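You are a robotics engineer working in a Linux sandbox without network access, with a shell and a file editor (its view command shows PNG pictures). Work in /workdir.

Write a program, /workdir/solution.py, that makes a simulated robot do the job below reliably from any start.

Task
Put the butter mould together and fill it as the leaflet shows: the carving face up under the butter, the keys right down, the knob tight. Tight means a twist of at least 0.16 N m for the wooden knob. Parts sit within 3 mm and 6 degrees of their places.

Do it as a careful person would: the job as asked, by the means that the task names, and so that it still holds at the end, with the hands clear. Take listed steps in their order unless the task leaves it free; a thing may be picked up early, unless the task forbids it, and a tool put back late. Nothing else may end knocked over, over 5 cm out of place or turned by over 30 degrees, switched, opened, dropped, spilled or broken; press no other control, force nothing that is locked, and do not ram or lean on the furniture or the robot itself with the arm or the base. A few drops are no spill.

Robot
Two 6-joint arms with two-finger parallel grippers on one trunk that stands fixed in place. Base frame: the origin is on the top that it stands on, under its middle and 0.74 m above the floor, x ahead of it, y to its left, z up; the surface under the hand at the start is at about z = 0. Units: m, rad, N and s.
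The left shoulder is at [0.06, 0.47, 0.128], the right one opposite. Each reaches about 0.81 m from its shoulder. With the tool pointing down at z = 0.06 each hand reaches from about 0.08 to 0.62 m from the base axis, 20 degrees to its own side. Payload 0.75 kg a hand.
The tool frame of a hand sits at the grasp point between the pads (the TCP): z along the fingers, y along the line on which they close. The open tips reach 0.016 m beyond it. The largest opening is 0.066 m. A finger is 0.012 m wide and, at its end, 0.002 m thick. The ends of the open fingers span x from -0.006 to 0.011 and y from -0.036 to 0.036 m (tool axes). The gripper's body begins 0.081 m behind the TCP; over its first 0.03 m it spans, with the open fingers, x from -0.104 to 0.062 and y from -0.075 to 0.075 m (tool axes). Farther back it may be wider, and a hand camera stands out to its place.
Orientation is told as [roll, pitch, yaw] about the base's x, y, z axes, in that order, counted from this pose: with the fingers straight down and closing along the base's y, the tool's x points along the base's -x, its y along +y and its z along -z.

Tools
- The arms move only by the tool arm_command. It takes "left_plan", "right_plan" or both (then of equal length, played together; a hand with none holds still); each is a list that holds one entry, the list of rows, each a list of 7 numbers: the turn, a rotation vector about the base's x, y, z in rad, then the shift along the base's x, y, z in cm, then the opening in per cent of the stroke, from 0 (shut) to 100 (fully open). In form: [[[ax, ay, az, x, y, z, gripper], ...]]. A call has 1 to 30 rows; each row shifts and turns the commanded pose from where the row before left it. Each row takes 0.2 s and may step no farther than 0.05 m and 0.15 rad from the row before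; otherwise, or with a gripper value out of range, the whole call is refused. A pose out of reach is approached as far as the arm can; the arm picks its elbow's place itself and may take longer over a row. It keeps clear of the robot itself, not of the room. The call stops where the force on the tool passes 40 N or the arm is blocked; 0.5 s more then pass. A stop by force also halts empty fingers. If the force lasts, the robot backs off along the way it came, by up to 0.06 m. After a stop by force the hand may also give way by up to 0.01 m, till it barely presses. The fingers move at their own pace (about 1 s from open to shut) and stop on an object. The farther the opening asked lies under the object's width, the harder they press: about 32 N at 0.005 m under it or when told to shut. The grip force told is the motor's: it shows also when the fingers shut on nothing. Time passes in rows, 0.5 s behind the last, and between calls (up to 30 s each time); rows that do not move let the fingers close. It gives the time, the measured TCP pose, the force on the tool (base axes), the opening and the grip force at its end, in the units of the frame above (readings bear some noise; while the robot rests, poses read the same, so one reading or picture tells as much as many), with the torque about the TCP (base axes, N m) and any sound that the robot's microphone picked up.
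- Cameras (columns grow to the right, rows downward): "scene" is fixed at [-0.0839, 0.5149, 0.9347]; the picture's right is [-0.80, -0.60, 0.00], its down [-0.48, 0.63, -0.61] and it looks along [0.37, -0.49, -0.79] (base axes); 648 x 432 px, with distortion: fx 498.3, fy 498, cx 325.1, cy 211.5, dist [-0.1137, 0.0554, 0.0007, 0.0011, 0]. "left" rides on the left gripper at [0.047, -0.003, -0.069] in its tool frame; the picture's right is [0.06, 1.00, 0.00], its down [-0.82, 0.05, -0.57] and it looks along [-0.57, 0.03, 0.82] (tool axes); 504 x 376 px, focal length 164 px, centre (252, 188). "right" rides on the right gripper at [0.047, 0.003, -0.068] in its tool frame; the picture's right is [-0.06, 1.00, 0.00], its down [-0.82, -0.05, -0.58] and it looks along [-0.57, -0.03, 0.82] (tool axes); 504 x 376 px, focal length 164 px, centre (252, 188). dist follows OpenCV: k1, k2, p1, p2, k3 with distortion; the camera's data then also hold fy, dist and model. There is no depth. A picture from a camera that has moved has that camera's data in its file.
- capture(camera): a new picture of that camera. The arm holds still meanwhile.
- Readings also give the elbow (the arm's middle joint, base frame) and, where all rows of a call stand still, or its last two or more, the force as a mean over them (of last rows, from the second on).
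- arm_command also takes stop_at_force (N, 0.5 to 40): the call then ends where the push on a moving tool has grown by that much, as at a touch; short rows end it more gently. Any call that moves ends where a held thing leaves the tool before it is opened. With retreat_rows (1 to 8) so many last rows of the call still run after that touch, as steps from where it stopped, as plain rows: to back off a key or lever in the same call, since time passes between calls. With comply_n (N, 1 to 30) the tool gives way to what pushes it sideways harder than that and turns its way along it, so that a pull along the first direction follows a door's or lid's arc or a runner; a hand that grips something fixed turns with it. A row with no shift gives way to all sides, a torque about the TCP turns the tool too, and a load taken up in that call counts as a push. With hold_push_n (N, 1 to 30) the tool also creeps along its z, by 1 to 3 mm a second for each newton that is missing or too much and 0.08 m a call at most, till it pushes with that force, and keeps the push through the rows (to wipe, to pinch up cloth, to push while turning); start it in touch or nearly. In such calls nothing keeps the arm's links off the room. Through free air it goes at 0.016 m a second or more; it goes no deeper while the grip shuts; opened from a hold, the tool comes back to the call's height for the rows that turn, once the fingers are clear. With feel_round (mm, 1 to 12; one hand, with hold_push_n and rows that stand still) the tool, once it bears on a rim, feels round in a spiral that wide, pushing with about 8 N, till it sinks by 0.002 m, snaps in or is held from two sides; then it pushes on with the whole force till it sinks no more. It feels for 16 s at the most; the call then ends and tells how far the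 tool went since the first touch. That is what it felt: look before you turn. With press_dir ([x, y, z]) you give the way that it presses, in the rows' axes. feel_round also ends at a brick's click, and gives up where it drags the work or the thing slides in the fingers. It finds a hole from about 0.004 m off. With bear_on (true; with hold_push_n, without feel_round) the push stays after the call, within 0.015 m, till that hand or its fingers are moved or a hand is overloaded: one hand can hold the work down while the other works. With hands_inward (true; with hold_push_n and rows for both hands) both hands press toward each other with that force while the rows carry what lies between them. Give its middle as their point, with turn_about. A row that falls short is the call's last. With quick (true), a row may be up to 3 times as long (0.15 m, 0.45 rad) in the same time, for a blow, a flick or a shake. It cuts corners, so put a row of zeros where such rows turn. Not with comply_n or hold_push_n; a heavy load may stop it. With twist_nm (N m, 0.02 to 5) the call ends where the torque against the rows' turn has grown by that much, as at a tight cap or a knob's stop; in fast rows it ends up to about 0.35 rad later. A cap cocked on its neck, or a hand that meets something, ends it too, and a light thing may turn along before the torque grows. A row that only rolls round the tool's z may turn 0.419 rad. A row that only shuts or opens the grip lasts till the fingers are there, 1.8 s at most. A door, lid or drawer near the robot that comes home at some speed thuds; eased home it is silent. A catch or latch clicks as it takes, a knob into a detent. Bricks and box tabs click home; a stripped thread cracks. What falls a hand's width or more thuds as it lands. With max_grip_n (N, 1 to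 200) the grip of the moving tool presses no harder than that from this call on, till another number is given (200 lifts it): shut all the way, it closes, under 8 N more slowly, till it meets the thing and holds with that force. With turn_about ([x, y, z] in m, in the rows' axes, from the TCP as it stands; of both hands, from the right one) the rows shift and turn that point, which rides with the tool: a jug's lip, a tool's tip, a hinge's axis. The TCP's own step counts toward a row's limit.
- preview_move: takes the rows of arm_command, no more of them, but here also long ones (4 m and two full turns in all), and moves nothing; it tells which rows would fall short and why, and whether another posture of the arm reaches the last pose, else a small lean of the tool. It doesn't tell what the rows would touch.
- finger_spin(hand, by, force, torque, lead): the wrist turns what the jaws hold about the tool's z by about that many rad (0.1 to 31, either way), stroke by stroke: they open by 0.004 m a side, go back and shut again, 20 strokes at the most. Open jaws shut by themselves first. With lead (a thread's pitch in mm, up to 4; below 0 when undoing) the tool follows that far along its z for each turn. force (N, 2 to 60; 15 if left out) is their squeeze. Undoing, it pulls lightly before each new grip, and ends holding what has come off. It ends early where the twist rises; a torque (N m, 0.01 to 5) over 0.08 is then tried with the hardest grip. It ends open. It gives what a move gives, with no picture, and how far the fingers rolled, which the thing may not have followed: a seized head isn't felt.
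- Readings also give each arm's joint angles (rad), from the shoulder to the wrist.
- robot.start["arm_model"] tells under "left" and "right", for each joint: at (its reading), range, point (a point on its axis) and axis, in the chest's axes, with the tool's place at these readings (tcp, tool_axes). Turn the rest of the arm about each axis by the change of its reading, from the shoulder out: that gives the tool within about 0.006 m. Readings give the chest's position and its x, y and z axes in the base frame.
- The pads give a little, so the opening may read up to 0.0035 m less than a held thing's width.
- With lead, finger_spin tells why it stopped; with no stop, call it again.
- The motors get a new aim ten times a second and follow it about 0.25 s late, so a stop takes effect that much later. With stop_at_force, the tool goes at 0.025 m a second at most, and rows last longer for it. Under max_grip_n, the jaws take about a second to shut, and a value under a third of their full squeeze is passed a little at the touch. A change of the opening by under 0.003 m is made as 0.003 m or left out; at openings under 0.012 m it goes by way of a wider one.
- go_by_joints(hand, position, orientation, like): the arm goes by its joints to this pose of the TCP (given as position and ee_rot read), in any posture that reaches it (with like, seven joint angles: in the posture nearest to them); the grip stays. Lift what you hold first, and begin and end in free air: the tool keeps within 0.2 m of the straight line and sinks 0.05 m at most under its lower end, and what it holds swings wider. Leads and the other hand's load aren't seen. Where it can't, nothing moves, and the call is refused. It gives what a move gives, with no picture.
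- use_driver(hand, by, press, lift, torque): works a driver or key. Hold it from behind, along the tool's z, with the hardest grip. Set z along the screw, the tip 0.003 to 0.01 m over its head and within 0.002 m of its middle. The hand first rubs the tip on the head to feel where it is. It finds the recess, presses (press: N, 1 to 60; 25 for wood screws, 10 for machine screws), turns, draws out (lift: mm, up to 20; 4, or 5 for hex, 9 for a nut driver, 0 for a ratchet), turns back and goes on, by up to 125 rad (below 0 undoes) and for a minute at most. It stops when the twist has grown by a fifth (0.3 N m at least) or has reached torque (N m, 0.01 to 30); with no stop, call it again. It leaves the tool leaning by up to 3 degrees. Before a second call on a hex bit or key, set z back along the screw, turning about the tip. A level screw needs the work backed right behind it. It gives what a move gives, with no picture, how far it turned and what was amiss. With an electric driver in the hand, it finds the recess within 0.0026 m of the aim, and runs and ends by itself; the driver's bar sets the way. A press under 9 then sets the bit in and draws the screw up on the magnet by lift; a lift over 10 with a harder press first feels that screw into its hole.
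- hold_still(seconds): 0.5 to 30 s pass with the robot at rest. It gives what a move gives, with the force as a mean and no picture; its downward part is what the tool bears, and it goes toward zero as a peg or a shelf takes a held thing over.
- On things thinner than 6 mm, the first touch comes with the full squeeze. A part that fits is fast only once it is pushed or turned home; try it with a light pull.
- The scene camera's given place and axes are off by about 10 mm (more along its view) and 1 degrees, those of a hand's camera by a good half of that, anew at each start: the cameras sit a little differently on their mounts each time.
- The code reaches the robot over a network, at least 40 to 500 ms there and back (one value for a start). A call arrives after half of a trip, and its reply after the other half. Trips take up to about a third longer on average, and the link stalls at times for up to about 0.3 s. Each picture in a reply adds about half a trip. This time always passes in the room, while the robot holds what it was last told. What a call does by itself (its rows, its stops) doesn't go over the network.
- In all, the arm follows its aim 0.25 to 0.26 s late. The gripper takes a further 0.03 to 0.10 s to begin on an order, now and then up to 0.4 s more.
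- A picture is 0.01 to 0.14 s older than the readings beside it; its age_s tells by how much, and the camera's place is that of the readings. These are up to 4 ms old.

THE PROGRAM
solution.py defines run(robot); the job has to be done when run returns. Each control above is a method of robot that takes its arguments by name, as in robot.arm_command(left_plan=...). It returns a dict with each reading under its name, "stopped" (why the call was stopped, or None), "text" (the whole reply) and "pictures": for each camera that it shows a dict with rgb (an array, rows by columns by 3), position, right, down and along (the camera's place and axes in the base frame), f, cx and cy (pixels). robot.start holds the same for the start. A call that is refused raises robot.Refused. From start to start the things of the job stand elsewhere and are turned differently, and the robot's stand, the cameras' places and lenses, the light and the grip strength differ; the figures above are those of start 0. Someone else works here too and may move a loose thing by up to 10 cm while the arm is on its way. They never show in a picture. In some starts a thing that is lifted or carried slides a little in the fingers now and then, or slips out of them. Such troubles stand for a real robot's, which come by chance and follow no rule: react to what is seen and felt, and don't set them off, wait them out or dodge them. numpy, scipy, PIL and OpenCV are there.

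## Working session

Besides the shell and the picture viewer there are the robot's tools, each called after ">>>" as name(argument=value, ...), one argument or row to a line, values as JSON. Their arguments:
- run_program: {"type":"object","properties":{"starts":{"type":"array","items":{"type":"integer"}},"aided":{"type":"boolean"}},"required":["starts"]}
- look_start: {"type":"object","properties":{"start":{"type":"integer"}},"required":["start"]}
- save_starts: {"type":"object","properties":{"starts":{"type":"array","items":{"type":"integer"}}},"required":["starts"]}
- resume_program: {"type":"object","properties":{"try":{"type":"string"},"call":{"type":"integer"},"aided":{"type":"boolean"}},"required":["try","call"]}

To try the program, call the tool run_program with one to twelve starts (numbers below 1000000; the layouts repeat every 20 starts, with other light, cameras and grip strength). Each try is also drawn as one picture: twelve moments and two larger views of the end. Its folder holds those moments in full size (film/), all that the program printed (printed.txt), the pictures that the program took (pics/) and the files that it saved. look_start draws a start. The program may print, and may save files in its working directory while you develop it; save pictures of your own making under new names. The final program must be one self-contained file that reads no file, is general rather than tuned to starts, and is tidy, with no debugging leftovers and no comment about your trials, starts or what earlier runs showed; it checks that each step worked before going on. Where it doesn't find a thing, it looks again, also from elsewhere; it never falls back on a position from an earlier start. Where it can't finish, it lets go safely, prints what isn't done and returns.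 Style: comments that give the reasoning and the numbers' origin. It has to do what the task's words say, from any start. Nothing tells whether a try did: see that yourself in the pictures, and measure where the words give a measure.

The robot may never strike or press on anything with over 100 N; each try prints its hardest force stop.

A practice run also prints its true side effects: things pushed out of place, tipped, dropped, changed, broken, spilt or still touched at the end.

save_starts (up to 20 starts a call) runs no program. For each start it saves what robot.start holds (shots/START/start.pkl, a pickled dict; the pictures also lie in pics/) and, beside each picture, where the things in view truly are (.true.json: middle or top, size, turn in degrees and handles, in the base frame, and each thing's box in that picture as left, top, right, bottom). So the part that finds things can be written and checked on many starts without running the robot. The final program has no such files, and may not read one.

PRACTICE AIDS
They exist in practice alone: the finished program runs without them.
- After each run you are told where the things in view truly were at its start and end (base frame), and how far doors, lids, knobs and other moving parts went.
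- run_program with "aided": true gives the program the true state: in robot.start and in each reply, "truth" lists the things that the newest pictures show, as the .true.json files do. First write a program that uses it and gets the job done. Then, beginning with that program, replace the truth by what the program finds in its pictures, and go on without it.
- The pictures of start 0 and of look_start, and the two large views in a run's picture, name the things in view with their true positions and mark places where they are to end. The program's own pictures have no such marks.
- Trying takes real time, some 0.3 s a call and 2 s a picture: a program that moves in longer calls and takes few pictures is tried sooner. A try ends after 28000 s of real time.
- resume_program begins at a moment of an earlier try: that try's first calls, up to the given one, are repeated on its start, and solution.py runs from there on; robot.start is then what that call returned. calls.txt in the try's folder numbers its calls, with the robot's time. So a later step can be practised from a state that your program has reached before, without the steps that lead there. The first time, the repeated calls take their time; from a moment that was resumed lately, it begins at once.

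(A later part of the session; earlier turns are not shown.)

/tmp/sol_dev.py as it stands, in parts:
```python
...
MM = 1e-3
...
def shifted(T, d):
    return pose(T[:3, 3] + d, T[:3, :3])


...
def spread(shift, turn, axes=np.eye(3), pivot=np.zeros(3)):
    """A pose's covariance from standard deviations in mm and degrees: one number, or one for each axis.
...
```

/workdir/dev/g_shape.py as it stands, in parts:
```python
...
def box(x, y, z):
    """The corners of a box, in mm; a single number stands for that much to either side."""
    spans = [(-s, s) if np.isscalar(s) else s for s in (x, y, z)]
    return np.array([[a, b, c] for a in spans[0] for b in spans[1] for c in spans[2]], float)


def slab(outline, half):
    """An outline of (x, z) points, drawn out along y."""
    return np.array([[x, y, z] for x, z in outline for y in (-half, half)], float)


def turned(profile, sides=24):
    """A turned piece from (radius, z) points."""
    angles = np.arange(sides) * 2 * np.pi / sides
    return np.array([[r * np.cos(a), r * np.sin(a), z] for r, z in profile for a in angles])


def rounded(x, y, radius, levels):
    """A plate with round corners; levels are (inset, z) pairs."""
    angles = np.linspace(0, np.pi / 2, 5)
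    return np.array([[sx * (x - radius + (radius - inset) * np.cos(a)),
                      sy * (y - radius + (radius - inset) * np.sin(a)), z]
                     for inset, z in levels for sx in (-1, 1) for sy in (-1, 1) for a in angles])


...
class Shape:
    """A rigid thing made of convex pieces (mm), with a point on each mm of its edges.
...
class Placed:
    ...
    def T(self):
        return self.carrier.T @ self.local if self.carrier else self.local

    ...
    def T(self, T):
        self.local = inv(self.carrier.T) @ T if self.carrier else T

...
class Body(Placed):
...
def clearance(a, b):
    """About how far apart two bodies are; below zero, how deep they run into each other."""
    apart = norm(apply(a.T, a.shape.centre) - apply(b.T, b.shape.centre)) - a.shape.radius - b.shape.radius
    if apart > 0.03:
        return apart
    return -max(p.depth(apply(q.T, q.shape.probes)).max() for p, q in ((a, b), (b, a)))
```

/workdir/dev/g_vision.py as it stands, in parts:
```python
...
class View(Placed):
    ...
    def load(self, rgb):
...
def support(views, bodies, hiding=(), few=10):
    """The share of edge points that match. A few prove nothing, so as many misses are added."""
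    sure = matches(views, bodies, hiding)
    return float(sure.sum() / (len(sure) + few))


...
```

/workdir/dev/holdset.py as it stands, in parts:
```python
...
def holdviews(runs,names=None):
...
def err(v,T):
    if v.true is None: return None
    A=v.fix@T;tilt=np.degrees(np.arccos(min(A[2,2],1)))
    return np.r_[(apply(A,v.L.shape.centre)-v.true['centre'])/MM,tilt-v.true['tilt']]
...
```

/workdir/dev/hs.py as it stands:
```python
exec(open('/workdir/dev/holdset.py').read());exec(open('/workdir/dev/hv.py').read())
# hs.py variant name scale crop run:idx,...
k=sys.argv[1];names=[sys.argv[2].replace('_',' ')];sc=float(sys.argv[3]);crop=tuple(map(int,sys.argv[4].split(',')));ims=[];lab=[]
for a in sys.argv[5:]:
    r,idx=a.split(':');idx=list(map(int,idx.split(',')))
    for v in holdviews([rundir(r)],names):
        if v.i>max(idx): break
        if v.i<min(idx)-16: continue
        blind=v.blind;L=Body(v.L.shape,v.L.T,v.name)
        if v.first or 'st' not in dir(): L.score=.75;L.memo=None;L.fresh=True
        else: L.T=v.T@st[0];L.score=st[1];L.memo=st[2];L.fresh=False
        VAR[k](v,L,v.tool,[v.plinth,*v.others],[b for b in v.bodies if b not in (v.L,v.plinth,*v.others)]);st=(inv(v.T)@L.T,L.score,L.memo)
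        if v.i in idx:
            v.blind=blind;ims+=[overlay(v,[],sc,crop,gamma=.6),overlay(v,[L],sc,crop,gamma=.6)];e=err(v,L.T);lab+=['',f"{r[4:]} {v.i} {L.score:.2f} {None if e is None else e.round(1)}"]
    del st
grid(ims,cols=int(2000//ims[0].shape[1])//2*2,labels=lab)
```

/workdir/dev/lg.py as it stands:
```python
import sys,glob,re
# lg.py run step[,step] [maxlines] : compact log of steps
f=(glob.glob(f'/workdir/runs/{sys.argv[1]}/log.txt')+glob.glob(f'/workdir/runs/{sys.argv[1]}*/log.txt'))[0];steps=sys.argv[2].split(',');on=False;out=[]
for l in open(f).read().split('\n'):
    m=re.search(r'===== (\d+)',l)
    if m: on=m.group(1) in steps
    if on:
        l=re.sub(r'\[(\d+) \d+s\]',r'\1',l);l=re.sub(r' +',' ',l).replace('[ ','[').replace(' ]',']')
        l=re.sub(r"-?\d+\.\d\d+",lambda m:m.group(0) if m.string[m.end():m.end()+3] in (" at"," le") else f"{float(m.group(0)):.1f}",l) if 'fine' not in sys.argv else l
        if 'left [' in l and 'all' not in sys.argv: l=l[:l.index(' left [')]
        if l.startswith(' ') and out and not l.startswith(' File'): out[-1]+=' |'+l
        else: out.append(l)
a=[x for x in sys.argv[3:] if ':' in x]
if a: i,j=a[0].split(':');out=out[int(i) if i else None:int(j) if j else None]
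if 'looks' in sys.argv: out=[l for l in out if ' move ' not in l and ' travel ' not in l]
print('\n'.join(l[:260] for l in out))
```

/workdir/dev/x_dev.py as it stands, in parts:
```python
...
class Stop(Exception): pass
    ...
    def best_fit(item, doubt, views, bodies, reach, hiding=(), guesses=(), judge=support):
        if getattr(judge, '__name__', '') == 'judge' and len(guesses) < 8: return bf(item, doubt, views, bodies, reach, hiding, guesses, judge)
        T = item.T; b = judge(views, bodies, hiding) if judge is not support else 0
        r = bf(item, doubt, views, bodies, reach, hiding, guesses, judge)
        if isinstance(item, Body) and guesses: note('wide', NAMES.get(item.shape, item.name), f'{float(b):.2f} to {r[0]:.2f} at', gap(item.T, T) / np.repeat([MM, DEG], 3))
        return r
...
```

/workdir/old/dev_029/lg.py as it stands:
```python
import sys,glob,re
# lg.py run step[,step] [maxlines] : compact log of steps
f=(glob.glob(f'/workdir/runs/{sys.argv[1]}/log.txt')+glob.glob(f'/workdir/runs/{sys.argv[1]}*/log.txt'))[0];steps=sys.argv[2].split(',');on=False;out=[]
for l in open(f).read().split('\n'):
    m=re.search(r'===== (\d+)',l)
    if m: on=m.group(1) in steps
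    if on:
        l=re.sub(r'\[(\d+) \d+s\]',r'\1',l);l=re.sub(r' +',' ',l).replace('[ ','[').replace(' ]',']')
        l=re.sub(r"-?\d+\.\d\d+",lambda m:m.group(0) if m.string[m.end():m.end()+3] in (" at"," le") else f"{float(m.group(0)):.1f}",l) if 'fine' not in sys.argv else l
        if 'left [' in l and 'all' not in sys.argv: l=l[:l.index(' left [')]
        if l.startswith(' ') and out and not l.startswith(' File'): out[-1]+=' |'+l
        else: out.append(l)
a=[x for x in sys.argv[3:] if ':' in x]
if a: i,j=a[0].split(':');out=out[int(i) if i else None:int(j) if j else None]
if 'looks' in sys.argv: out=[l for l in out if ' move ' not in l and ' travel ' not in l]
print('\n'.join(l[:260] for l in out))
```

View /workdir/pics/a.png

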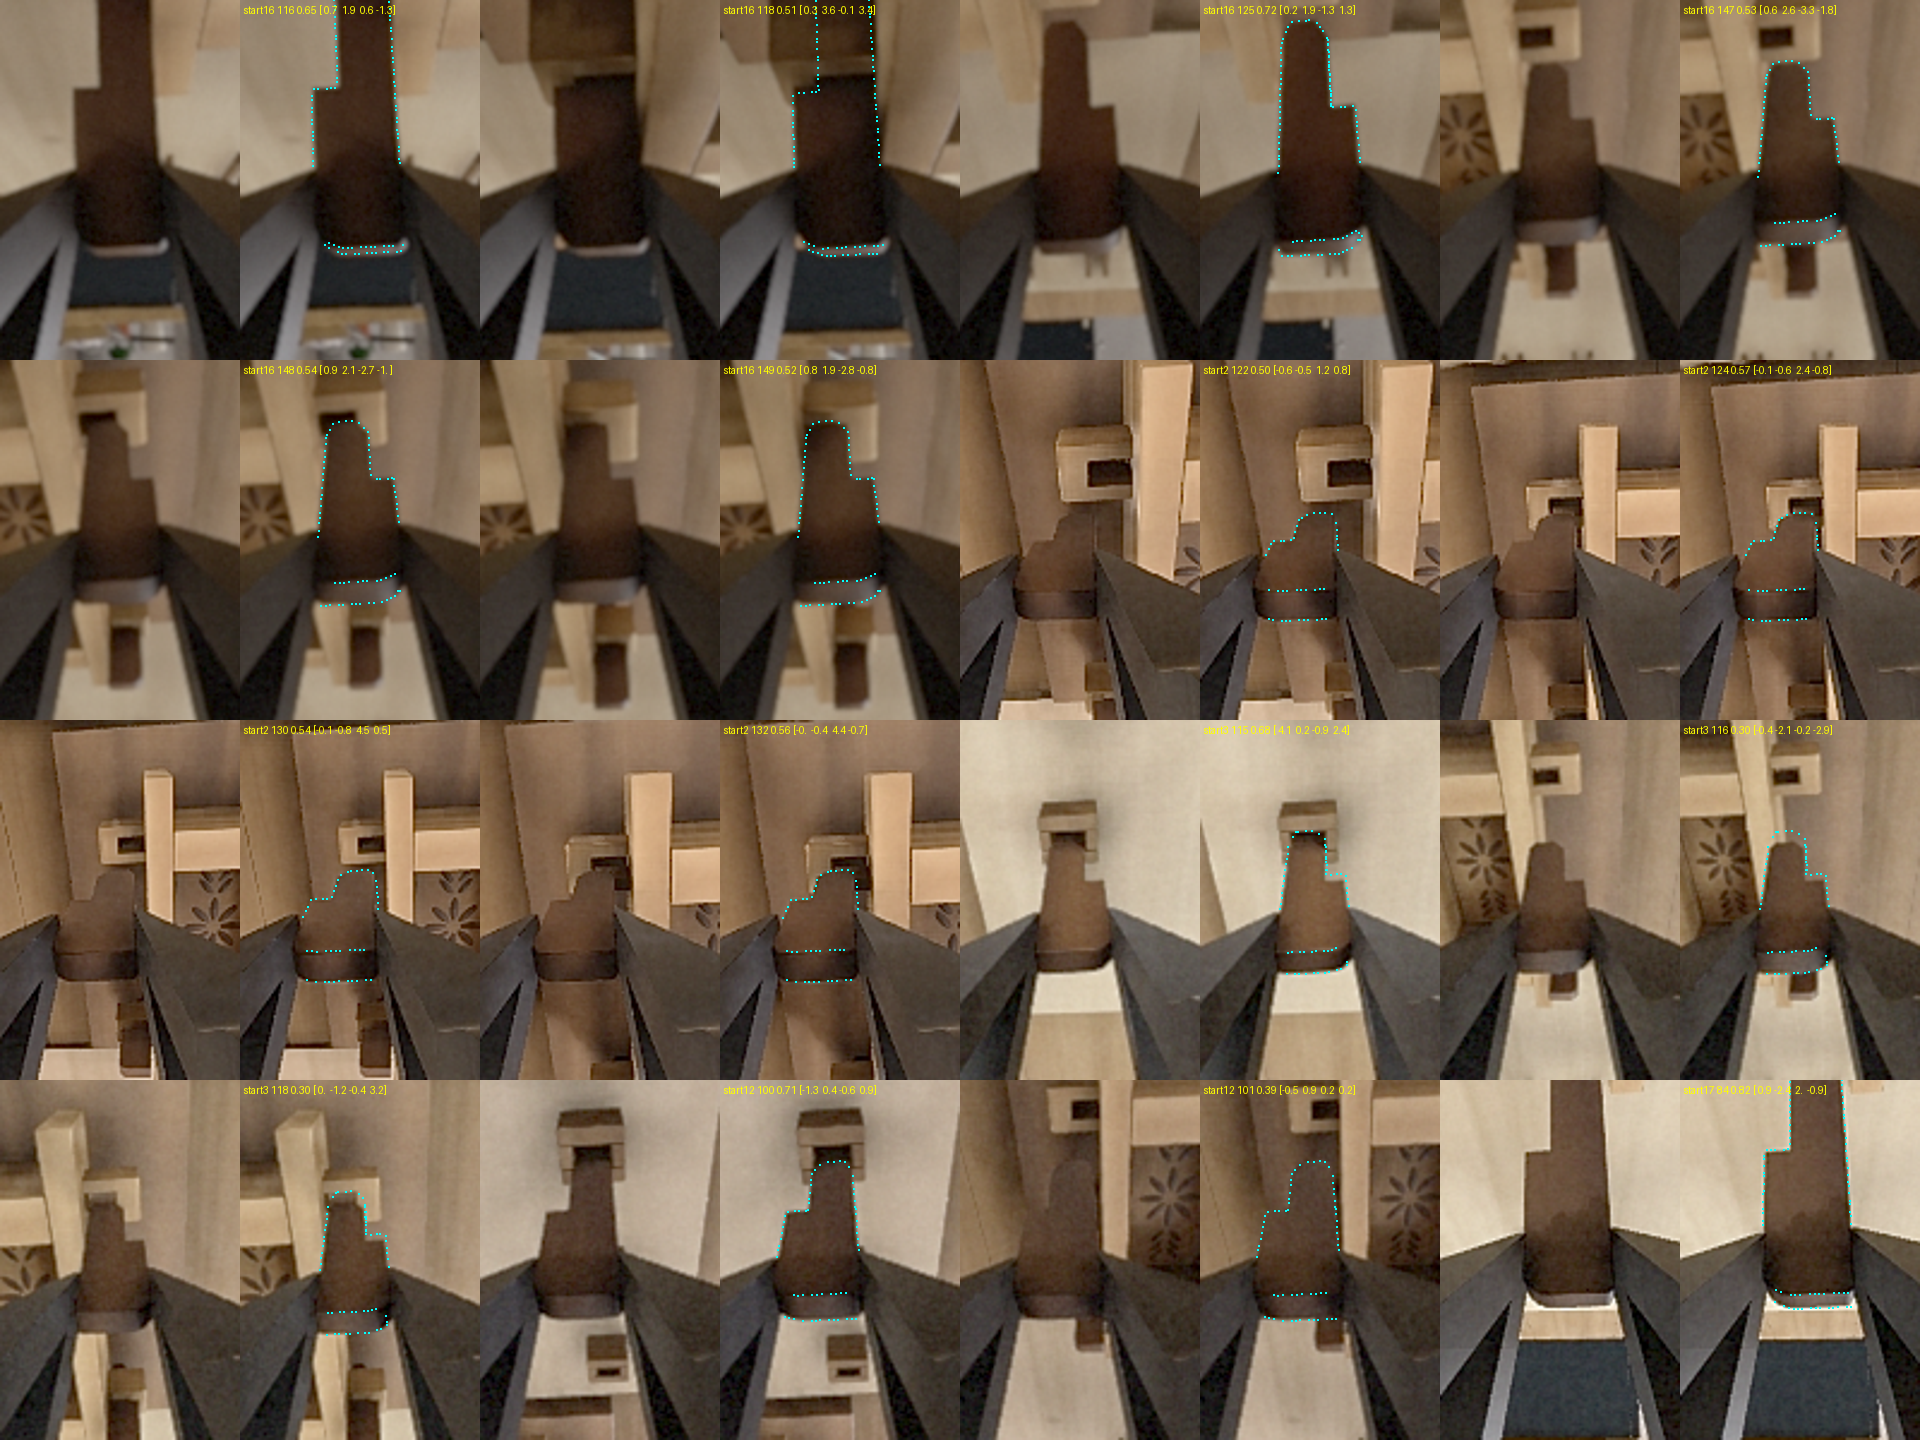

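```bash
cd /workdir && export OMP_NUM_THREADS=1 OPENBLAS_NUM_THREADS=1; timeout 570 python3 dev/hb.py end_board,carved_block,butter,presser,knob live a b | cut -c1-420
```

```text
== live
end board 146 med [-0.13 -0.65  0.3  -0.55] sd [0.44 0.56 0.44 0.64] mad [0.39 0.5  0.47 0.49] bad 0
    
carved block 82 med [-0.17  0.06  0.54  0.03] sd [0.37 0.59 0.72 0.64] mad [0.32 0.56 0.6  0.35] bad 2
     s19#45,46[0.8 1.3 3.8 3. ]
butter 73 med [ 0.51  0.33 -1.07 -0.03] sd [0.52 0.67 0.75 1.54] mad [0.56 0.69 0.59 1.6 ] bad 6
     s0#129[ 0.6  0.4 -2.  -2.9] s18#135[ 1.5 -0.6 -4.5 -0.5] s2#161[ 0.5  1.4 -1.4 -3.8] s5#137[ 0.9  0.2 -0.1 -2.7] s9#176,183[ 0.5 -0.6 -1.  -4.1]
presser 66 med [0.16 0.35 1.68 0.07] sd [0.48 0.84 0.69 1.08] mad [0.55 0.88 0.44 0.5 ] bad 5
     s13#142[0.2 1.3 1.3 3.8] s14#159[ 0.7  0.3 -0.2  3.6] s2#172[-0.2  0.5  2.1  3.1] s3#146,151[-0.1 -0.1  3.6 -2.6]
knob 24 med [ 0.37  0.42 -0.42 -1.34] sd [0.62 0.75 0.65 1.85] mad [0.66 0.57 0.6  2.19] bad 7
     s12#161,162[ 1.6  0.5  0.4 -3.7] s13#158,159[ 0.4  1.8 -0.4 -3.9] s3#166[ 1.1  0.8  0.4 -2.8] s5#163,164[ 0.8  0.4 -0.3 -5.3]
== a
end board 146 med [-0.08 -0.63  0.31 -0.22] sd [0.42 0.56 0.44 0.62] mad [0.43 0.53 0.53 0.69] bad 0
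    
carved block 82 med [-0.18  0.06  0.53  0.03] sd [0.35 0.58 0.72 0.63] mad [0.31 0.54 0.6  0.35] bad 2
     s19#45,46[0.9 1.3 3.8 2.9]
butter 73 med [ 0.33  0.2  -0.78  0.38] sd [0.54 0.7  0.75 1.52] mad [0.48 0.81 0.66 1.69] bad 7
     s0#125,126,129[ 1.7 -0.7 -0.8  3.5] s2#157,158[ 0.8  0.6 -0.4  3.1] s5#137[ 0.8  0.2 -0.1 -2.8] s9#182[ 0.6 -0.8 -2.2 -3.2]
presser 66 med [0.15 0.26 1.71 0.15] sd [0.44 0.88 0.73 0.96] mad [0.55 0.83 0.41 0.45] bad 3
     s14#159[ 0.6  0.4 -0.   3.4] s3#146,151[-0.1 -0.1  3.6 -2.6]
knob 24 med [ 0.32  0.35 -0.27 -0.73] sd [0.79 0.71 0.86 1.72] mad [1.05 0.7  0.52 1.85] bad 6
     s12#162[ 1.5  0.5  0.5 -3. ] s13#159[ 0.3  1.5  0.1 -3.1] s3#166[ 1.1  1.  -0.3 -2.8] s5#162,163,164[ 0.9  0.3  0.1 -5.5]
== b
end board 146 med [-0.1  -0.6   0.36 -0.24] sd [0.43 0.6  0.45 0.59] mad [0.43 0.6  0.51 0.66] bad 0
    
carved block 82 med [-0.18  0.06  0.53  0.03] sd [0.35 0.58 0.73 0.64] mad [0.31 0.54 0.6  0.36] bad 2
     s19#45,46[0.9 1.3 3.8 2.9]
butter 73 med [ 0.31  0.15 -0.84  0.46] sd [0.55 0.64 0.77 1.48] mad [0.51 0.78 0.74 1.64] bad 7
     s0#125,126,129[ 1.7 -0.7 -0.8  3.5] s2#157,158[ 0.8  0.6 -0.4  3.1] s5#137[ 0.8  0.2 -0.1 -2.8] s9#182[ 0.6  0.1 -1.9 -2.6]
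presser 66 med [0.24 0.27 1.68 0.18] sd [0.46 0.87 0.79 1.37] mad [0.52 0.88 0.6  0.47] bad 6
     s13#142[0.3 1.3 1.2 3.9] s14#159,160[0.3 1.  5.1 6.1] s18#156[-0.2  0.6  4.4  3.2] s2#172[-0.1 -0.   3.8  4.9] s3#144[0.5 0.4 2.4 3.4]
knob 24 med [ 0.37  0.28 -0.23 -0.73] sd [0.8  0.75 0.86 1.67] mad [1.07 0.6  0.63 1.81] bad 6
     s12#162[ 1.5  0.6  0.3 -3. ] s13#159[ 0.4  1.7 -0.3 -3.1] s3#166[ 1.1  1.  -0.1 -2.8] s5#162,163,164[ 0.9  0.1  0.1 -5.3]
72 s
```

```bash
cd /workdir && echo; python3 dev/lk.py 032_start9 23 8:; python3 dev/lk.py 032_start19 13 8:; python3 dev/lk.py 032_start3 11 8:
```

```text
578 move r off [-1.5 0 -4.3] [-0.3 0.6 0.5] q2 1.7 tw 0 w 50.8
579 true butter [461 -269 60] 93 0;
579 look#170 0.76 | 0.64 tips [-0.1 1.6 25.1] [11.8 -0.3 -0.4]
580 travel r off [-0.7 -1.5 14.3] [0.9 -1.1 0.3] q2 1.6 tw 0 w 50.8
581 true butter [333 -87 154] 90 7;
581 wide butter 0.43 to 0.47 at [0 -0.1 -0.4 -1 -0.4 0]
581 look#171 0.76 | 0.47 tips [0.1 1.3 25.6] [12.8 0.1 -0.5] | mould 0.73 at [1.6 -3 -0.7] | now [-2.2 2.2 112.4] [7.7 -1.4 0.3]
582 b [0.5 -0.7 0.7] tr [0 0 0]
583 true butter [335 -85 138] 89 7;
583 look#172 0.75 | 0.51 tips [0.1 1.3 25.6] [12.8 0.1 -0.5] | mould 0.74 at [1.4 -3.2 -0.7] | now [-0.9 4.2 96.7] [8 0.2 -0.2]
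584 b [0.9 0 -0.4] tr [0 0 0]
585 true butter [335 -86 120] 89 7;
585 look#173 0.70 | 0.44 tips [0.1 1.3 25.6] [12.8 0.1 -0.5] | mould 0.66 at [1.7 -3.5 -0.8] | now [-1.3 3.7 77.9] [8 0.1 -0.2]
586 b [0.7 -0.5 -0.5] tr [0 0 0]
587 b [-0.3 -0.2 0.6] tr [0 0 0]
588 b [1.2 0.7 1.2] tr [-0.2 -0.1 0.3]
589 b [0.4 -0.1 -1.1] tr [0.5 0.3 1.1]
590 b [-1 -0.4 -0.3] tr [0.5 0.3 1.1]
591 b [-0.2 -0.2 -1.8] tr [0.5 0.3 1.1]
592 true butter [336 -86 107] 89 7;
592 look#174 0.69 | 0.52 tips [0 1.3 25.6] [12.8 0.1 -0.5] | mould 0.76 at [1.6 -3.5 -1] | now [0.1 3.7 65.9] [7.8 -0.1 0.2]
592 entered [0.5 0.3 1.1]
593 b [-0.8 1.8 0.4] tr [0.5 0.3 1.1]
594 true butter [336 -91 95] 89 3;
594 wide butter -0.06 to 0.27 at [0.7 0.5 -1 -0.4 -1.8 0.2]
594 look#175 0.71 | 0.27 tips [0.1 0.6 26.6] [13.2 1.9 -0.9] | mould 0.76 at [1.6 -3.1 -0.9] | now [1.4 -2.4 52.5] [-0.6 -1.6 0.3]
595 b [0.3 1.4 1.2] tr [0.5 0.3 1.1]
596 b [-1.8 -1.2 -2.2] tr [0.5 0.3 1.1]
597 b [-1.8 -1.5 -2.5] tr [0.5 0.3 1.1]
598 true butter [337 -87 88] 89 4;
598 look#176 0.70 | 0.40 tips [0.1 0.6 26.6] [13.2 1.9 -0.9] | mould 0.74 at [1.8 -3.4 -1] | now [1.4 1.4 46.1] [0.3 -0.2 0]
598 TROUBLE the butter does not go right down
599 grip 0 -> 50.6 3.2
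600 move r off [-0.5 -1.3 -3.3] [-0.4 0.3 0] q2 1.5 tw 0 w 50.6
477 move r off [-1.3 0.1 -2.5] [-0.2 0.3 -0.1] q2 2.3 tw 0 w 50.4
478 true butter [305 -323 61] -89 0;
478 look#135 0.78 | 0.67 tips [-0.6 1.1 26] [8.3 0.3 0]
479 travel r off [-0.3 -1.9 12.5] [1 -1.3 0.1] q2 1.5 tw 0.1 w 50.4
480 true butter [334 -87 152] -89 6;
480 look#136 0.77 | 0.57 tips [-0.5 0.7 26.1] [9.5 0.3 -0.1] | mould 0.79 at [1.6 -1.5 0.4] | now [-1.5 1.8 110.7] [7.8 -1.1 0.1]
481 b [0.3 -0.9 0.9] tr [0 0 0]
482 true butter [335 -85 117] -89 7;
482 look#137 0.73 | 0.47 tips [-0.5 0.7 26.1] [9.5 0.3 -0.1] | mould 0.76 at [1.6 -2.3 0.5] | now [-1 4.5 75.5] [8.2 -0.1 0.1]
483 b [0.9 -0.2 0.4] tr [0 0 0]
484 b [-1.8 -0.6 -0.7] tr [0 0 0]
485 b [1.7 0.2 2.3] tr [-1.1 -0.4 -0.4]
486 b [1.7 0.1 0.8] tr [0 -0.2 1]
487 b [1.5 0 -1.2] tr [0 -0.2 1]
488 b [0.3 -0.4 1.2] tr [0 -0.2 1]
489 true butter [335 -86 103] -89 7;
489 look#138 0.73 | 0.45 tips [-0.5 0.7 26] [9.5 0.3 -0.1] | mould 0.76 at [1.4 -2.5 0.6] | now [-0.9 3.5 61.8] [8.1 -0.1 0]
489 entered [0 -0.2 1]
490 b [1.3 1 0.2] tr [0 -0.2 1]
491 true butter [334 -90 95] -89 1;
491 look#139 0.74 | 0.41 tips [-0.6 0.5 26.4] [8.2 0.9 0.1] | mould 0.74 at [1.4 -2.2 0.7] | now [-1.4 -1.7 52.9] [1.3 -0.4 -0.5]
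492 b [0.5 0.8 0.4] tr [0 -0.2 1]
493 b [-0.2 -0.3 -2.3] tr [0 -0.2 1]
494 true butter [335 -88 91] -89 2;
494 look#140 0.76 | 0.42 tips [-0.6 0.5 26.5] [8.2 0.9 0.1] | mould 0.79 at [1.4 -3 0.6] | now [0.1 0.2 49.1] [0.1 -0.1 0]
494 TROUBLE the butter does not go right down
495 grip 0 -> 50.4 2.6
496 move r off [-0.8 -1 -6.4] [-0.4 0.5 -0.2] q2 1.4 tw 0 w 50.4
497 move r off [0.1 0 0.3] [0 0.1 0.3] q2 2.1 tw 0 w 20.6
498 true presser [389 -430 67] -168 0;
498 look#138 0.81 | 0.72 tips [0.1 0.8 19.4] [5.2 0.3 0.2]
499 travel r off [-1.4 -1.9 14.9] [1.2 -0.6 0] q2 0.9 tw 0 w 20.6
500 true presser [333 17 155] -90 8;
500 wide presser 0.39 to 0.41 at [-0.2 -0.2 1 -1.5 0.7 0.4]
500 look#139 0.74 | 0.41 tips [0.1 0.4 18.4] [6.7 -0.5 -0.1] | mould 0.75 at [-1.1 1.6 -0.5] | now [-0.5 2.9 113.2] [7.5 -0.2 0.4]
501 b [1.6 -0.2 1.7] tr [0 0 0]
502 true presser [332 19 137] -90 9;
502 look#140 0.75 | 0.43 tips [0.1 0.4 18.4] [6.7 -0.5 -0.1] | mould 0.77 at [-1.1 1.1 -0.5] | now [-1.4 5.1 96.1] [8 0.1 0]
503 b [0.8 -0.8 0] tr [0 0 0]
504 true presser [333 19 119] -91 9;
504 look#141 0.74 | 0.43 tips [-0.1 0.5 18.7] [6.3 -0.7 -0.2] | mould 0.78 at [-1.1 0.8 -0.5] | now [-0.7 5.7 77.1] [8.6 0.1 -0.2]
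505 b [0.3 0.7 1.6] tr [0 0 0]
506 b [0.2 0.4 1.9] tr [0 0 0]
507 b [0.8 -0.7 -0.9] tr [0.1 0.2 1.2]
508 b [0.1 -0.3 1.4] tr [0.6 -0.2 0.6]
509 b [-0.1 -0.8 -1.1] tr [0.6 -0.2 0.6]
510 b [-0.5 -1.1 0] tr [0.6 -0.2 0.6]
511 true presser [334 19 106] -91 9;
511 look#142 0.78 | 0.40 tips [-0.1 0.5 18.7] [6.3 -0.7 -0.2] | mould 0.80 at [-1.1 0.8 -0.6] | now [0.7 5.3 63.8] [8.3 -0.1 -0.1]
511 entered [0.6 -0.2 0.6]
512 b [1.2 0.1 0.6] tr [0.6 -0.2 0.6]
513 true presser [332 14 95] -90 1;
513 look#143 0.77 | 0.43 tips [-0.3 0.2 19] [6.5 -0.4 -0.2] | mould 0.81 at [-1.1 1.5 -0.7] | now [-0.9 -1.5 52.7] [-0.5 -0.2 0.1]
514 b [0 -1.9 -2.6] tr [0.6 -0.2 0.6]
515 true presser [333 17 95] -90 1;
515 look#144 0.78 | 0.49 tips [0 0.5 17.3] [3.9 -0.6 -0.3] | mould 0.82 at [-0.8 0.6 -0.7] | now [-0.3 1.8 54.3] [3.1 -0.2 0.3]
515 TROUBLE the presser does not go right down
516 grip 0 -> 20.6 24.3
517 move r off [-1.1 -0.4 0] [-0.1 0 -0.2] q2 0.8 tw 0 w 20.6
```

```bash
cd /workdir && python3 dev/hs.py a presser 2.4 150,20,350,270 032_start3:138,141,144 032_start14:157 && cp pics/a.png pics/b.png && python3 dev/hs.py a butter 2.4 150,20,350,270 032_start9:170,173,175 032_start19:139
```

```text
(no output)
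```

View /workdir/pics/b.png

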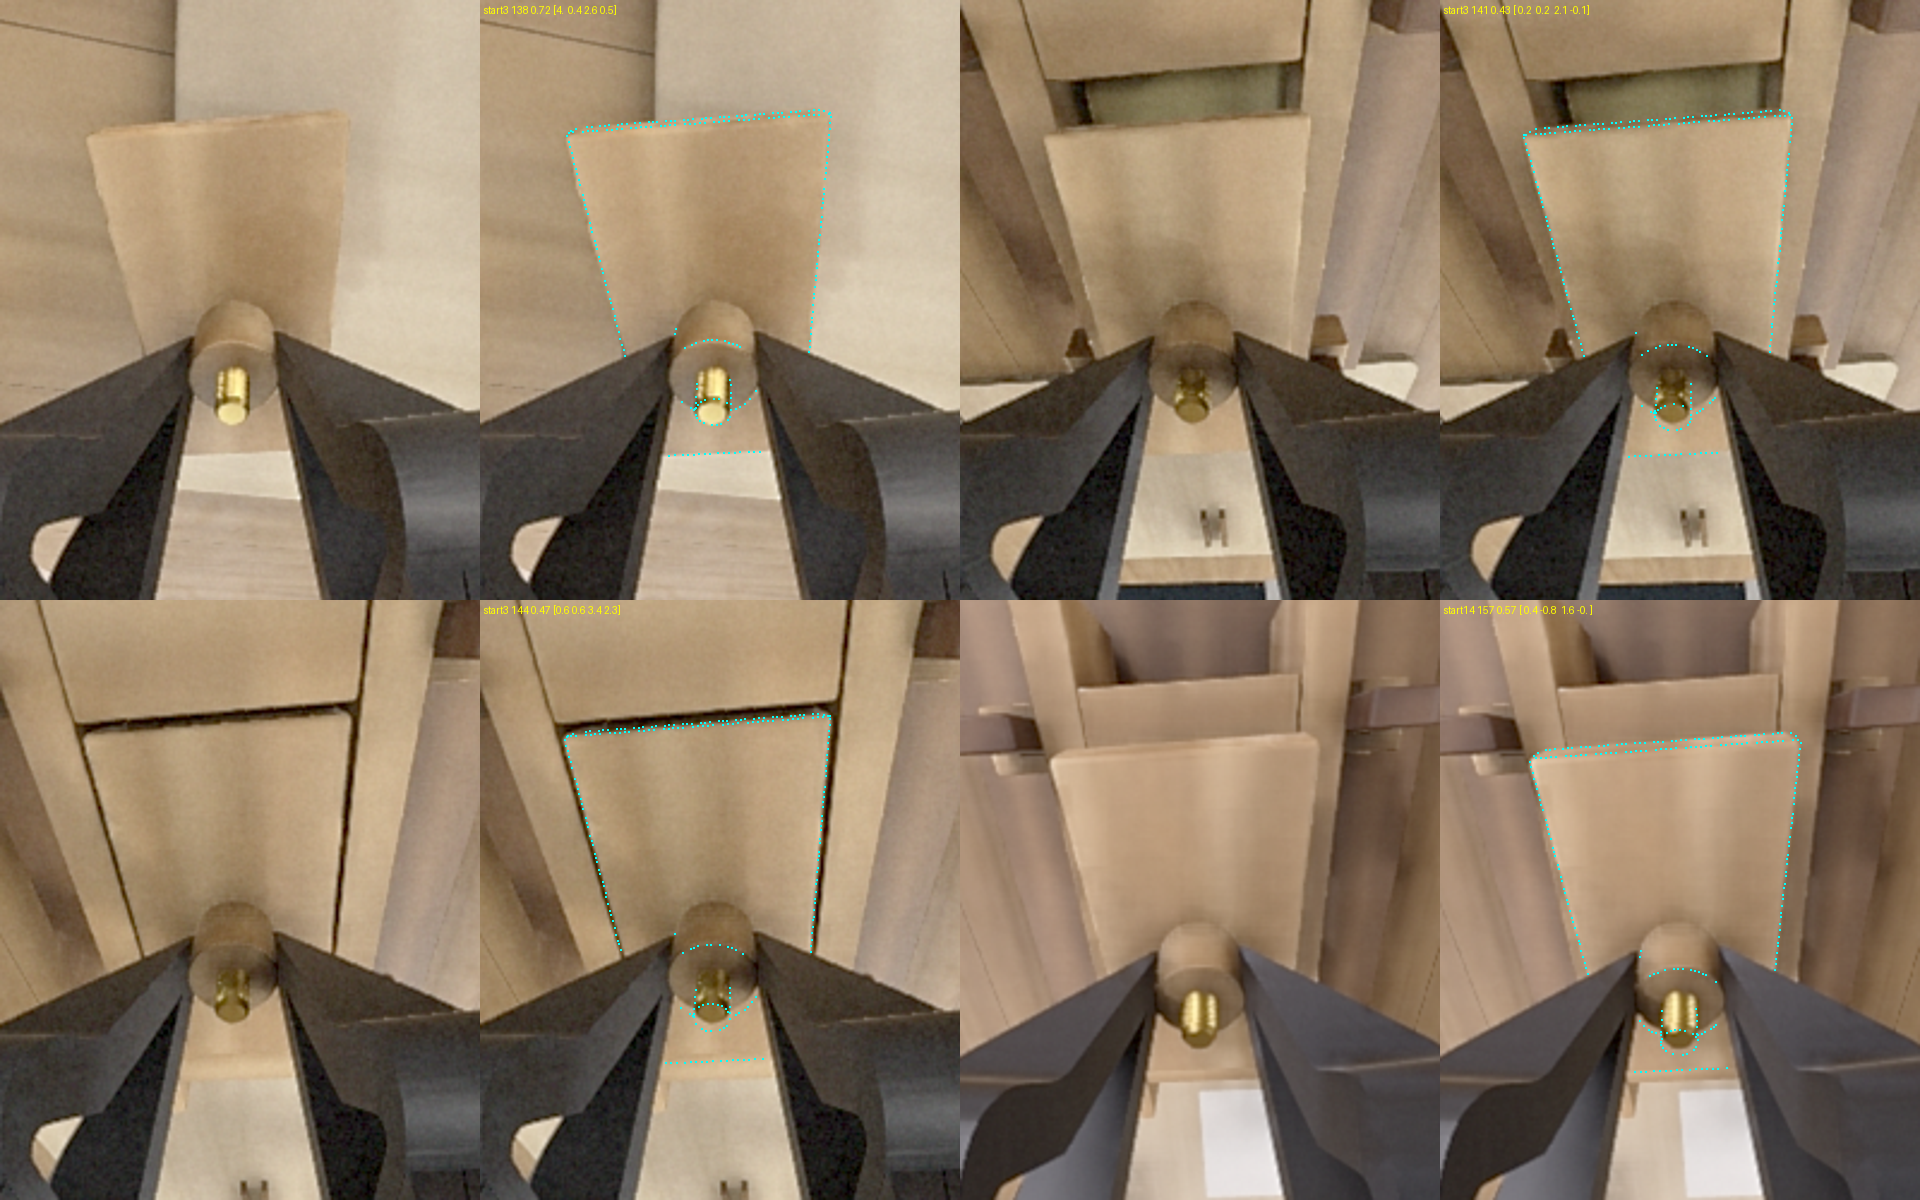

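View /workdir/pics/a.png

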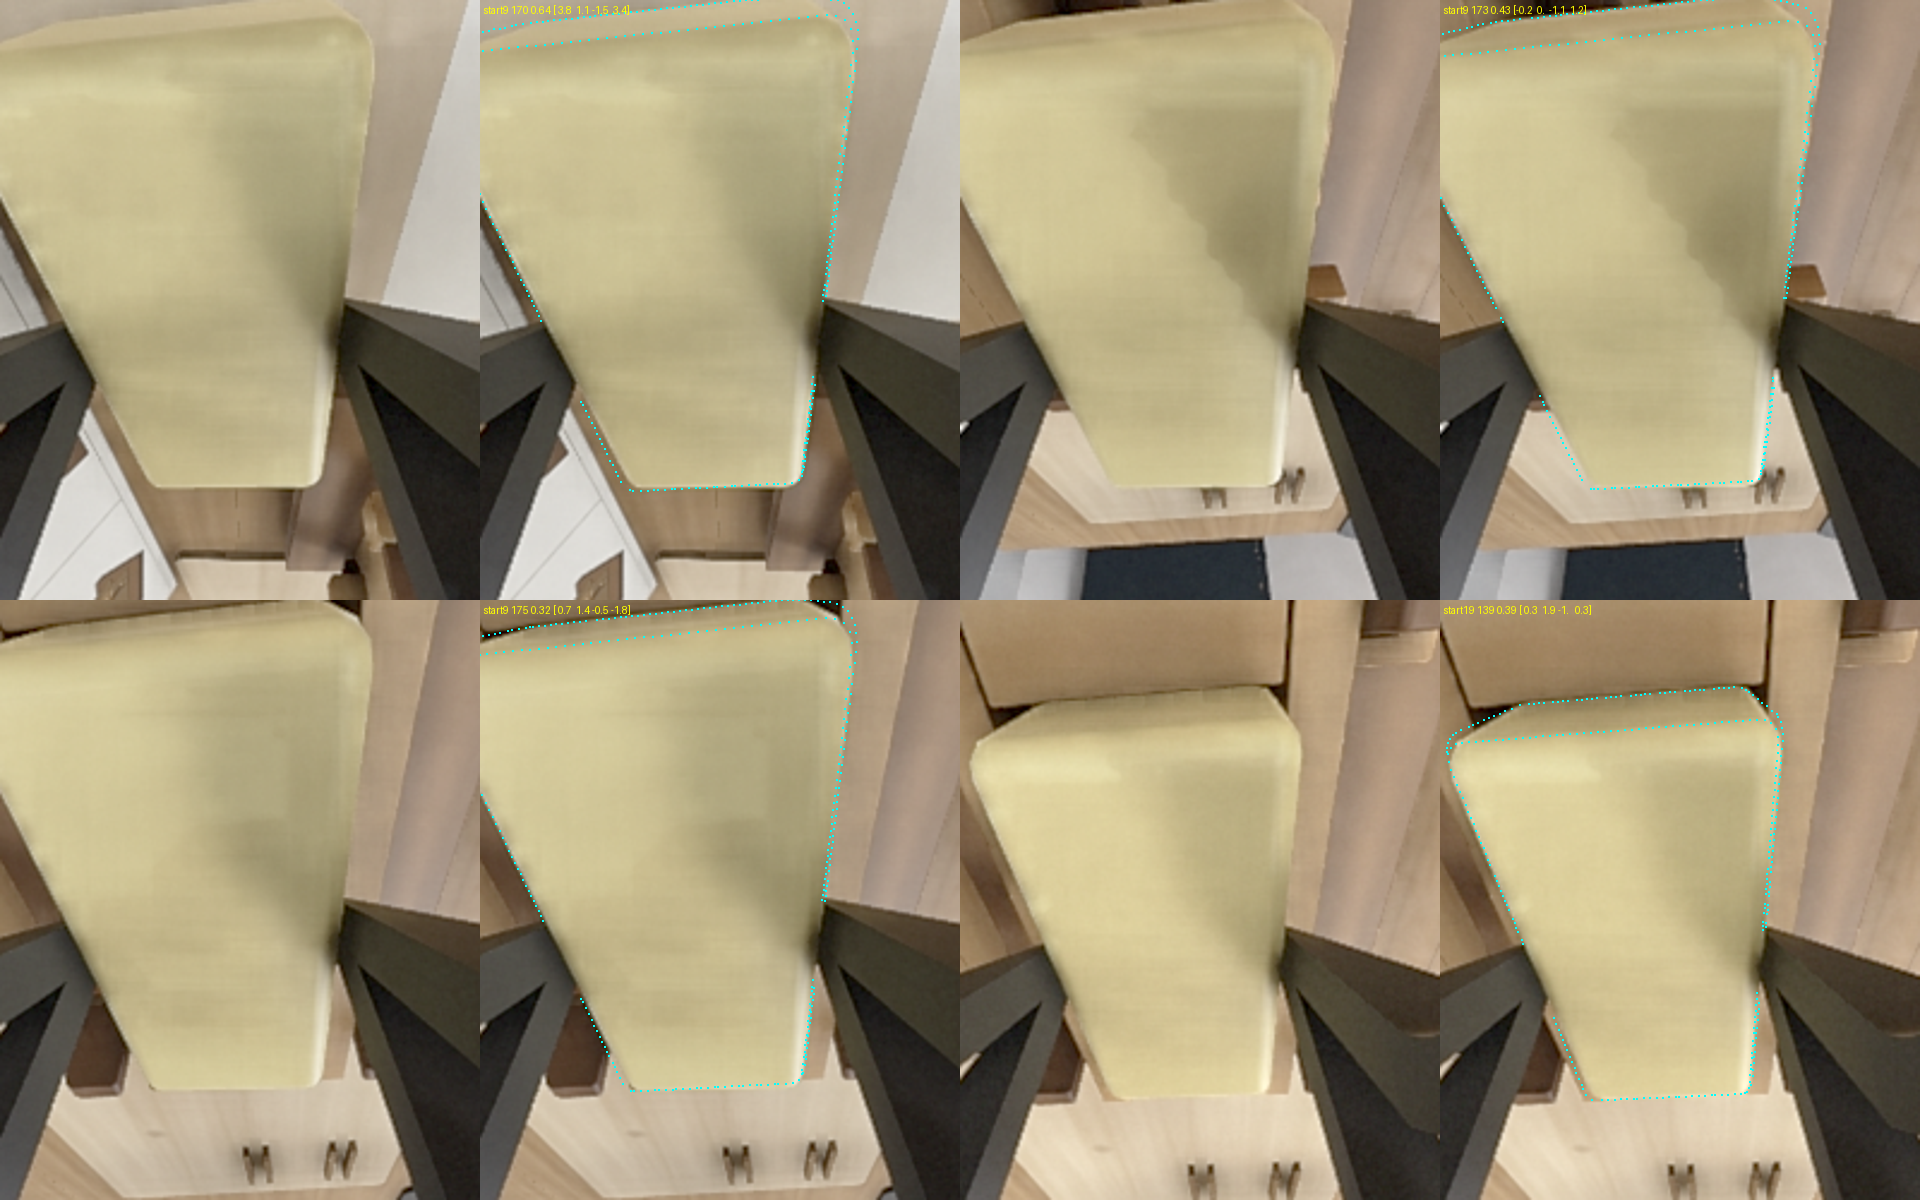

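```bash
cd /workdir && cat > dev/t30.py <<'E'
exec(open('/workdir/dev/holdset.py').read())
name=sys.argv[1];V=[]
for v in holdviews(sorted(glob.glob('/workdir/runs/032*')),[name]):
    if v.true and (v.first or (v.near and min(clearance(v.L,o) for o in v.others)>.003)): v.e=None;v.rgb=None;V.append(v)
print(len(V))
def presser(t=10.8,h=32,r=4,R=11,c=0,top=44,cs=0): return Shape(rounded(27,49,max(c,.01),[(0,0),(0,t)]) if c else box(27,49,(0,t)),turned([(R,t),(R,h)]),turned([(r,h),(r,top-cs),(r-cs,top)] if cs else [(r,h),(r,top)],12))
def butter(r=4,rb=4,rv=4,x=26,y=48):
    def arc(r): return [(r*(1-np.sin(a)),r*(1-np.cos(a))) for a in np.radians([0,30,60,90])]
    return Shape(rounded(x,y,max(r,rb,rv),arc(rb)+[(i,38-z) for i,z in arc(r)]))
def test(S):
    o=[]
    for v in V:
        L=Body(S,v.L.T);ax=L.T[:3,:3];best_fit(L,spread([.7,1.5,2],[2,.7,.7],ax),[v],[L],4,v.others,[shifted(L.T,-2*MM*Z)]);v.L.shape=S
        o.append(np.r_[support([v],[L],v.others),err(v,L.T),v.near])
    o=np.array(o);n=o[:,-1]>0;return f'{o[:,0].mean():.3f} med {np.median(o[n,1:5],0)} sd {o[n,1:5].std(0)}'
for s in sys.argv[2:]: print(s,test(eval(f'{name}({s})')),flush=True)
E
export OMP_NUM_THREADS=1 OPENBLAS_NUM_THREADS=1; python3 dev/t30.py presser "" t=12 t=12,r=3.5 t=12,r=3.5,cs=1 t=12,r=3.5,h=31 t=12,r=3.5,h=30 t=12,r=3.5,h=33 t=12,r=3.5,c=1.5 t=12,r=3.5,top=43 t=13,r=3.5 t=12,r=3.5,R=10.5 > /tmp/p.txt & python3 dev/t30.py butter "" r=5,rb=5 r=6,rb=6 r=6,rb=4 r=6,rb=2 r=7,rb=6 r=5,rb=5,rv=7 r=6,rb=6,x=25.5 r=6,rb=6,y=47.5; wait; cat /tmp/p.txt; python3 -c "
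import json;print([(t['name'],t['size']) for t in json.load(open('/workdir/shots/0/pics/000_scene.true.json'))['things']])"
```

```text
44
 0.710 med [ 0.33  0.74 -2.17 -0.53] sd [0.51 0.67 0.84 1.53]
r=5,rb=5 0.731 med [ 0.28  0.45 -1.25 -0.47] sd [0.48 0.55 0.62 0.95]
r=6,rb=6 0.760 med [ 0.23  0.05 -0.    0.05] sd [0.48 0.51 0.57 0.79]
r=6,rb=4 0.771 med [0.21 0.06 0.25 0.45] sd [0.47 0.53 0.51 0.89]
r=6,rb=2 0.775 med [0.17 0.08 0.32 0.64] sd [0.48 0.54 0.52 0.86]
r=7,rb=6 0.779 med [ 0.17 -0.29  1.16  0.61] sd [0.48 0.53 0.43 0.92]
r=5,rb=5,rv=7 0.757 med [ 0.22 -0.06 -0.26  1.1 ] sd [0.51 0.52 0.53 1.12]
r=6,rb=6,x=25.5 0.810 med [ 0.19 -0.29  1.24  0.12] sd [0.42 0.52 0.37 0.57]
r=6,rb=6,y=47.5 0.734 med [ 0.2  -0.4  -0.26 -0.27] sd [0.47 0.48 0.68 0.88]
43
 0.732 med [ 0.22 -0.    1.96 -0.33] sd [0.45 0.69 0.49 0.61]
t=12 0.760 med [ 0.18  0.24  0.71 -0.41] sd [0.46 0.7  0.49 0.63]
t=12,r=3.5 0.766 med [ 0.2   0.24  0.81 -0.43] sd [0.42 0.71 0.43 0.65]
t=12,r=3.5,cs=1 0.760 med [ 0.23  0.19  0.93 -0.43] sd [0.42 0.71 0.42 0.65]
t=12,r=3.5,h=31 0.759 med [ 0.21  0.18  1.09 -0.4 ] sd [0.4  0.7  0.45 0.68]
t=12,r=3.5,h=30 0.735 med [ 0.19  0.19  0.96 -0.47] sd [0.41 0.73 0.49 0.74]
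t=12,r=3.5,h=33 0.757 med [ 0.22  0.2   0.77 -0.29] sd [0.42 0.69 0.48 0.57]
t=12,r=3.5,c=1.5 0.769 med [ 0.21  0.24  0.84 -0.46] sd [0.41 0.7  0.42 0.67]
t=12,r=3.5,top=43 0.763 med [ 0.22  0.31  0.38 -0.47] sd [0.43 0.71 0.41 0.65]
t=13,r=3.5 0.759 med [ 0.24  0.34  0.15 -0.29] sd [0.42 0.74 0.42 0.69]
t=12,r=3.5,R=10.5 0.766 med [ 0.23  0.18  0.92 -0.26] sd [0.4  0.69 0.45 0.57]
[('mould plinth', [0.22, 0.18, 0.022]), ('end board', [0.018, 0.128, 0.07]), ('side board', [0.18, 0.012, 0.062]), ('end board', [0.018, 0.128, 0.07]), ('side board', [0.18, 0.012, 0.062]), ('walnut key', [0.007, 0.019, 0.072]), ('walnut key', [0.007, 0.019, 0.072]), ('walnut key', [0.007, 0.019, 0.072]), ('walnut key', [0.007, 0.019, 0.072]), ('carved block', [0.099, 0.055, 0.012]), ('butter block', [0.096, 0.052, 0.038]), ('presser plate', [0.098, 0.054, 0.044]), ('wooden knob', [0.036, 0.036, 0.033]), ('mould board', [0.35, 0.33, 0.022]), ('butter board', [0.35, 0.33, 0.032]), ('butter mould leaflet', [0.42, 0.193, 0.265])]
```

```bash
cd /workdir && python3 - <<'E'
s=open('dev/t30.py').read()
s=s.replace("def test(S):","""def knob(p=((11,8),(17.2,15),(18,17),(18,29),(17,31),(15,32.2),(7,33)),r=11,h=8): return Shape(turned([(r,0),(r,h)]),turned([(r,h),*p[1:]]))
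def key(tip=(-7.2,0),th=8.5,sh=34.5,w=3.5,top=[(9.5,66.5),(8,70),(4,72),(-9.5,72)],t=3.5,ti=None):
    return Shape(slab([(tip[0],0),(tip[1],0),(w,th),(w,sh),(-9.5,sh),(-9.5,ti or th)],t),slab([(-9.5,sh),(9.5,sh),*top],t))
def test(S):""").replace("def butter(r=4,rb=4,rv=4,x=26,y=48):","def butter(r=4,rb=4,rv=4,x=26,y=48,top=38):").replace("(i,38-z)","(i,top-z)")
s=s.replace("if v.true and (v.first or","if v.true and (name!='key' or v.i%3==0) and (v.first or")
open('dev/t30.py','w').write(s)
E
export OMP_NUM_THREADS=1 OPENBLAS_NUM_THREADS=1; (python3 dev/t30.py presser t=12.5,r=3.5,c=1.5 t=12,r=3.5,c=1.5,top=43.3,h=32 t=12,r=3.7,c=1.5,top=43,cs=.5; python3 dev/t30.py key "" "top=[(9.5,66.5),(8,70),(4,72),(-7.5,72),(-9.5,70)]" "top=[(9.5,66),(8.3,69.3),(5.5,71.5),(3,72),(-8.5,72),(-9.5,71)]" "tip=(-8,0)" "tip=(-7.2,1)" "tip=(-6.5,-.5)" th=10 th=7 sh=34 sh=35 w=3 w=4 t=3.2 )> /tmp/p.txt & python3 dev/t30.py butter r=6,rb=6,x=25.5,y=47.5 r=5,rb=5,x=25.5,y=47.5 r=5,rb=5,x=25.5 r=6,rb=6,x=25.75 r=6,rb=6,x=25.5,top=39 r=6,rb=6,x=25 r=7,rb=7 r=6.5,rb=6.5,x=25.75; wait; cat /tmp/p.txt; python3 dev/hs.py a knob 3.2 175,90,325,260 032_start5:161,162,164 032_start13:157,159 032_start14:163
```

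```text
44
r=6,rb=6,x=25.5,y=47.5 0.790 med [ 0.25 -0.75  1.27  0.24] sd [0.44 0.55 0.43 0.75]
r=5,rb=5,x=25.5,y=47.5 0.766 med [ 0.26 -0.29  0.13 -0.3 ] sd [0.46 0.48 0.55 0.63]
r=5,rb=5,x=25.5 0.793 med [ 0.26  0.1   0.25 -0.05] sd [0.43 0.52 0.43 0.57]
r=6,rb=6,x=25.75 0.790 med [ 0.25 -0.22  0.69  0.22] sd [0.44 0.51 0.43 0.73]
r=6,rb=6,x=25.5,top=39 0.811 med [ 0.17 -0.18  0.75  0.22] sd [0.42 0.52 0.36 0.57]
r=6,rb=6,x=25 0.815 med [ 0.09 -0.44  2.19 -0.29] sd [0.41 0.53 0.36 0.55]
r=7,rb=7 0.775 med [ 0.25 -0.36  1.06  0.4 ] sd [0.48 0.53 0.45 0.95]
r=6.5,rb=6.5,x=25.75 0.797 med [ 0.22 -0.29  1.18  0.28] sd [0.44 0.52 0.39 0.74]
43
t=12.5,r=3.5,c=1.5 0.770 med [ 0.23  0.25  0.59 -0.45] sd [0.41 0.76 0.57 0.94]
t=12,r=3.5,c=1.5,top=43.3,h=32 0.769 med [ 0.28  0.24  0.62 -0.46] sd [0.42 0.7  0.42 0.69]
t=12,r=3.7,c=1.5,top=43,cs=.5 0.764 med [ 0.2   0.26  0.56 -0.52] sd [0.42 0.7  0.41 0.71]
74
 0.711 med [ 0.09  0.95 -1.03 -0.21] sd [0.64 1.35 1.73 1.03]
top=[(9.5,66.5),(8,70),(4,72),(-7.5,72),(-9.5,70)] 0.696 med [ 0.11  0.83 -0.9  -0.3 ] sd [0.64 1.34 1.73 1.01]
top=[(9.5,66),(8.3,69.3),(5.5,71.5),(3,72),(-8.5,72),(-9.5,71)] 0.715 med [ 0.11  0.82 -0.99 -0.22] sd [0.65 1.36 1.67 1.02]
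tip=(-8,0) 0.712 med [ 0.11  0.86 -0.99 -0.24] sd [0.64 1.37 1.64 0.99]
tip=(-7.2,1) 0.711 med [ 0.12  0.93 -1.   -0.28] sd [0.64 1.37 1.75 1.04]
tip=(-6.5,-.5) 0.712 med [ 0.11  0.75 -1.   -0.17] sd [0.64 1.34 1.74 1.05]
th=10 0.712 med [ 0.11  0.82 -0.98 -0.18] sd [0.65 1.32 1.67 1.05]
th=7 0.713 med [ 0.11  0.92 -0.98 -0.33] sd [0.65 1.39 1.7  1.02]
sh=34 0.714 med [ 0.12  0.99 -1.03 -0.31] sd [0.65 1.44 1.74 1.03]
sh=35 0.712 med [ 0.13  0.82 -0.94 -0.3 ] sd [0.64 1.29 1.67 1.03]
w=3 0.712 med [ 0.11  0.7  -0.83 -0.21] sd [0.67 1.24 1.66 1.  ]
w=4 0.705 med [ 0.07  1.18 -1.08 -0.26] sd [0.64 1.48 1.77 1.09]
t=3.2 0.715 med [ 0.11  0.42 -0.4  -0.17] sd [0.65 1.1  1.85 0.94]Traceback (most recent call last):
  File "/workdir/dev/hs.py", line 15, in <module>
    del st
        ^^
NameError: name 'st' is not defined. Did you mean: 'sc'?
```

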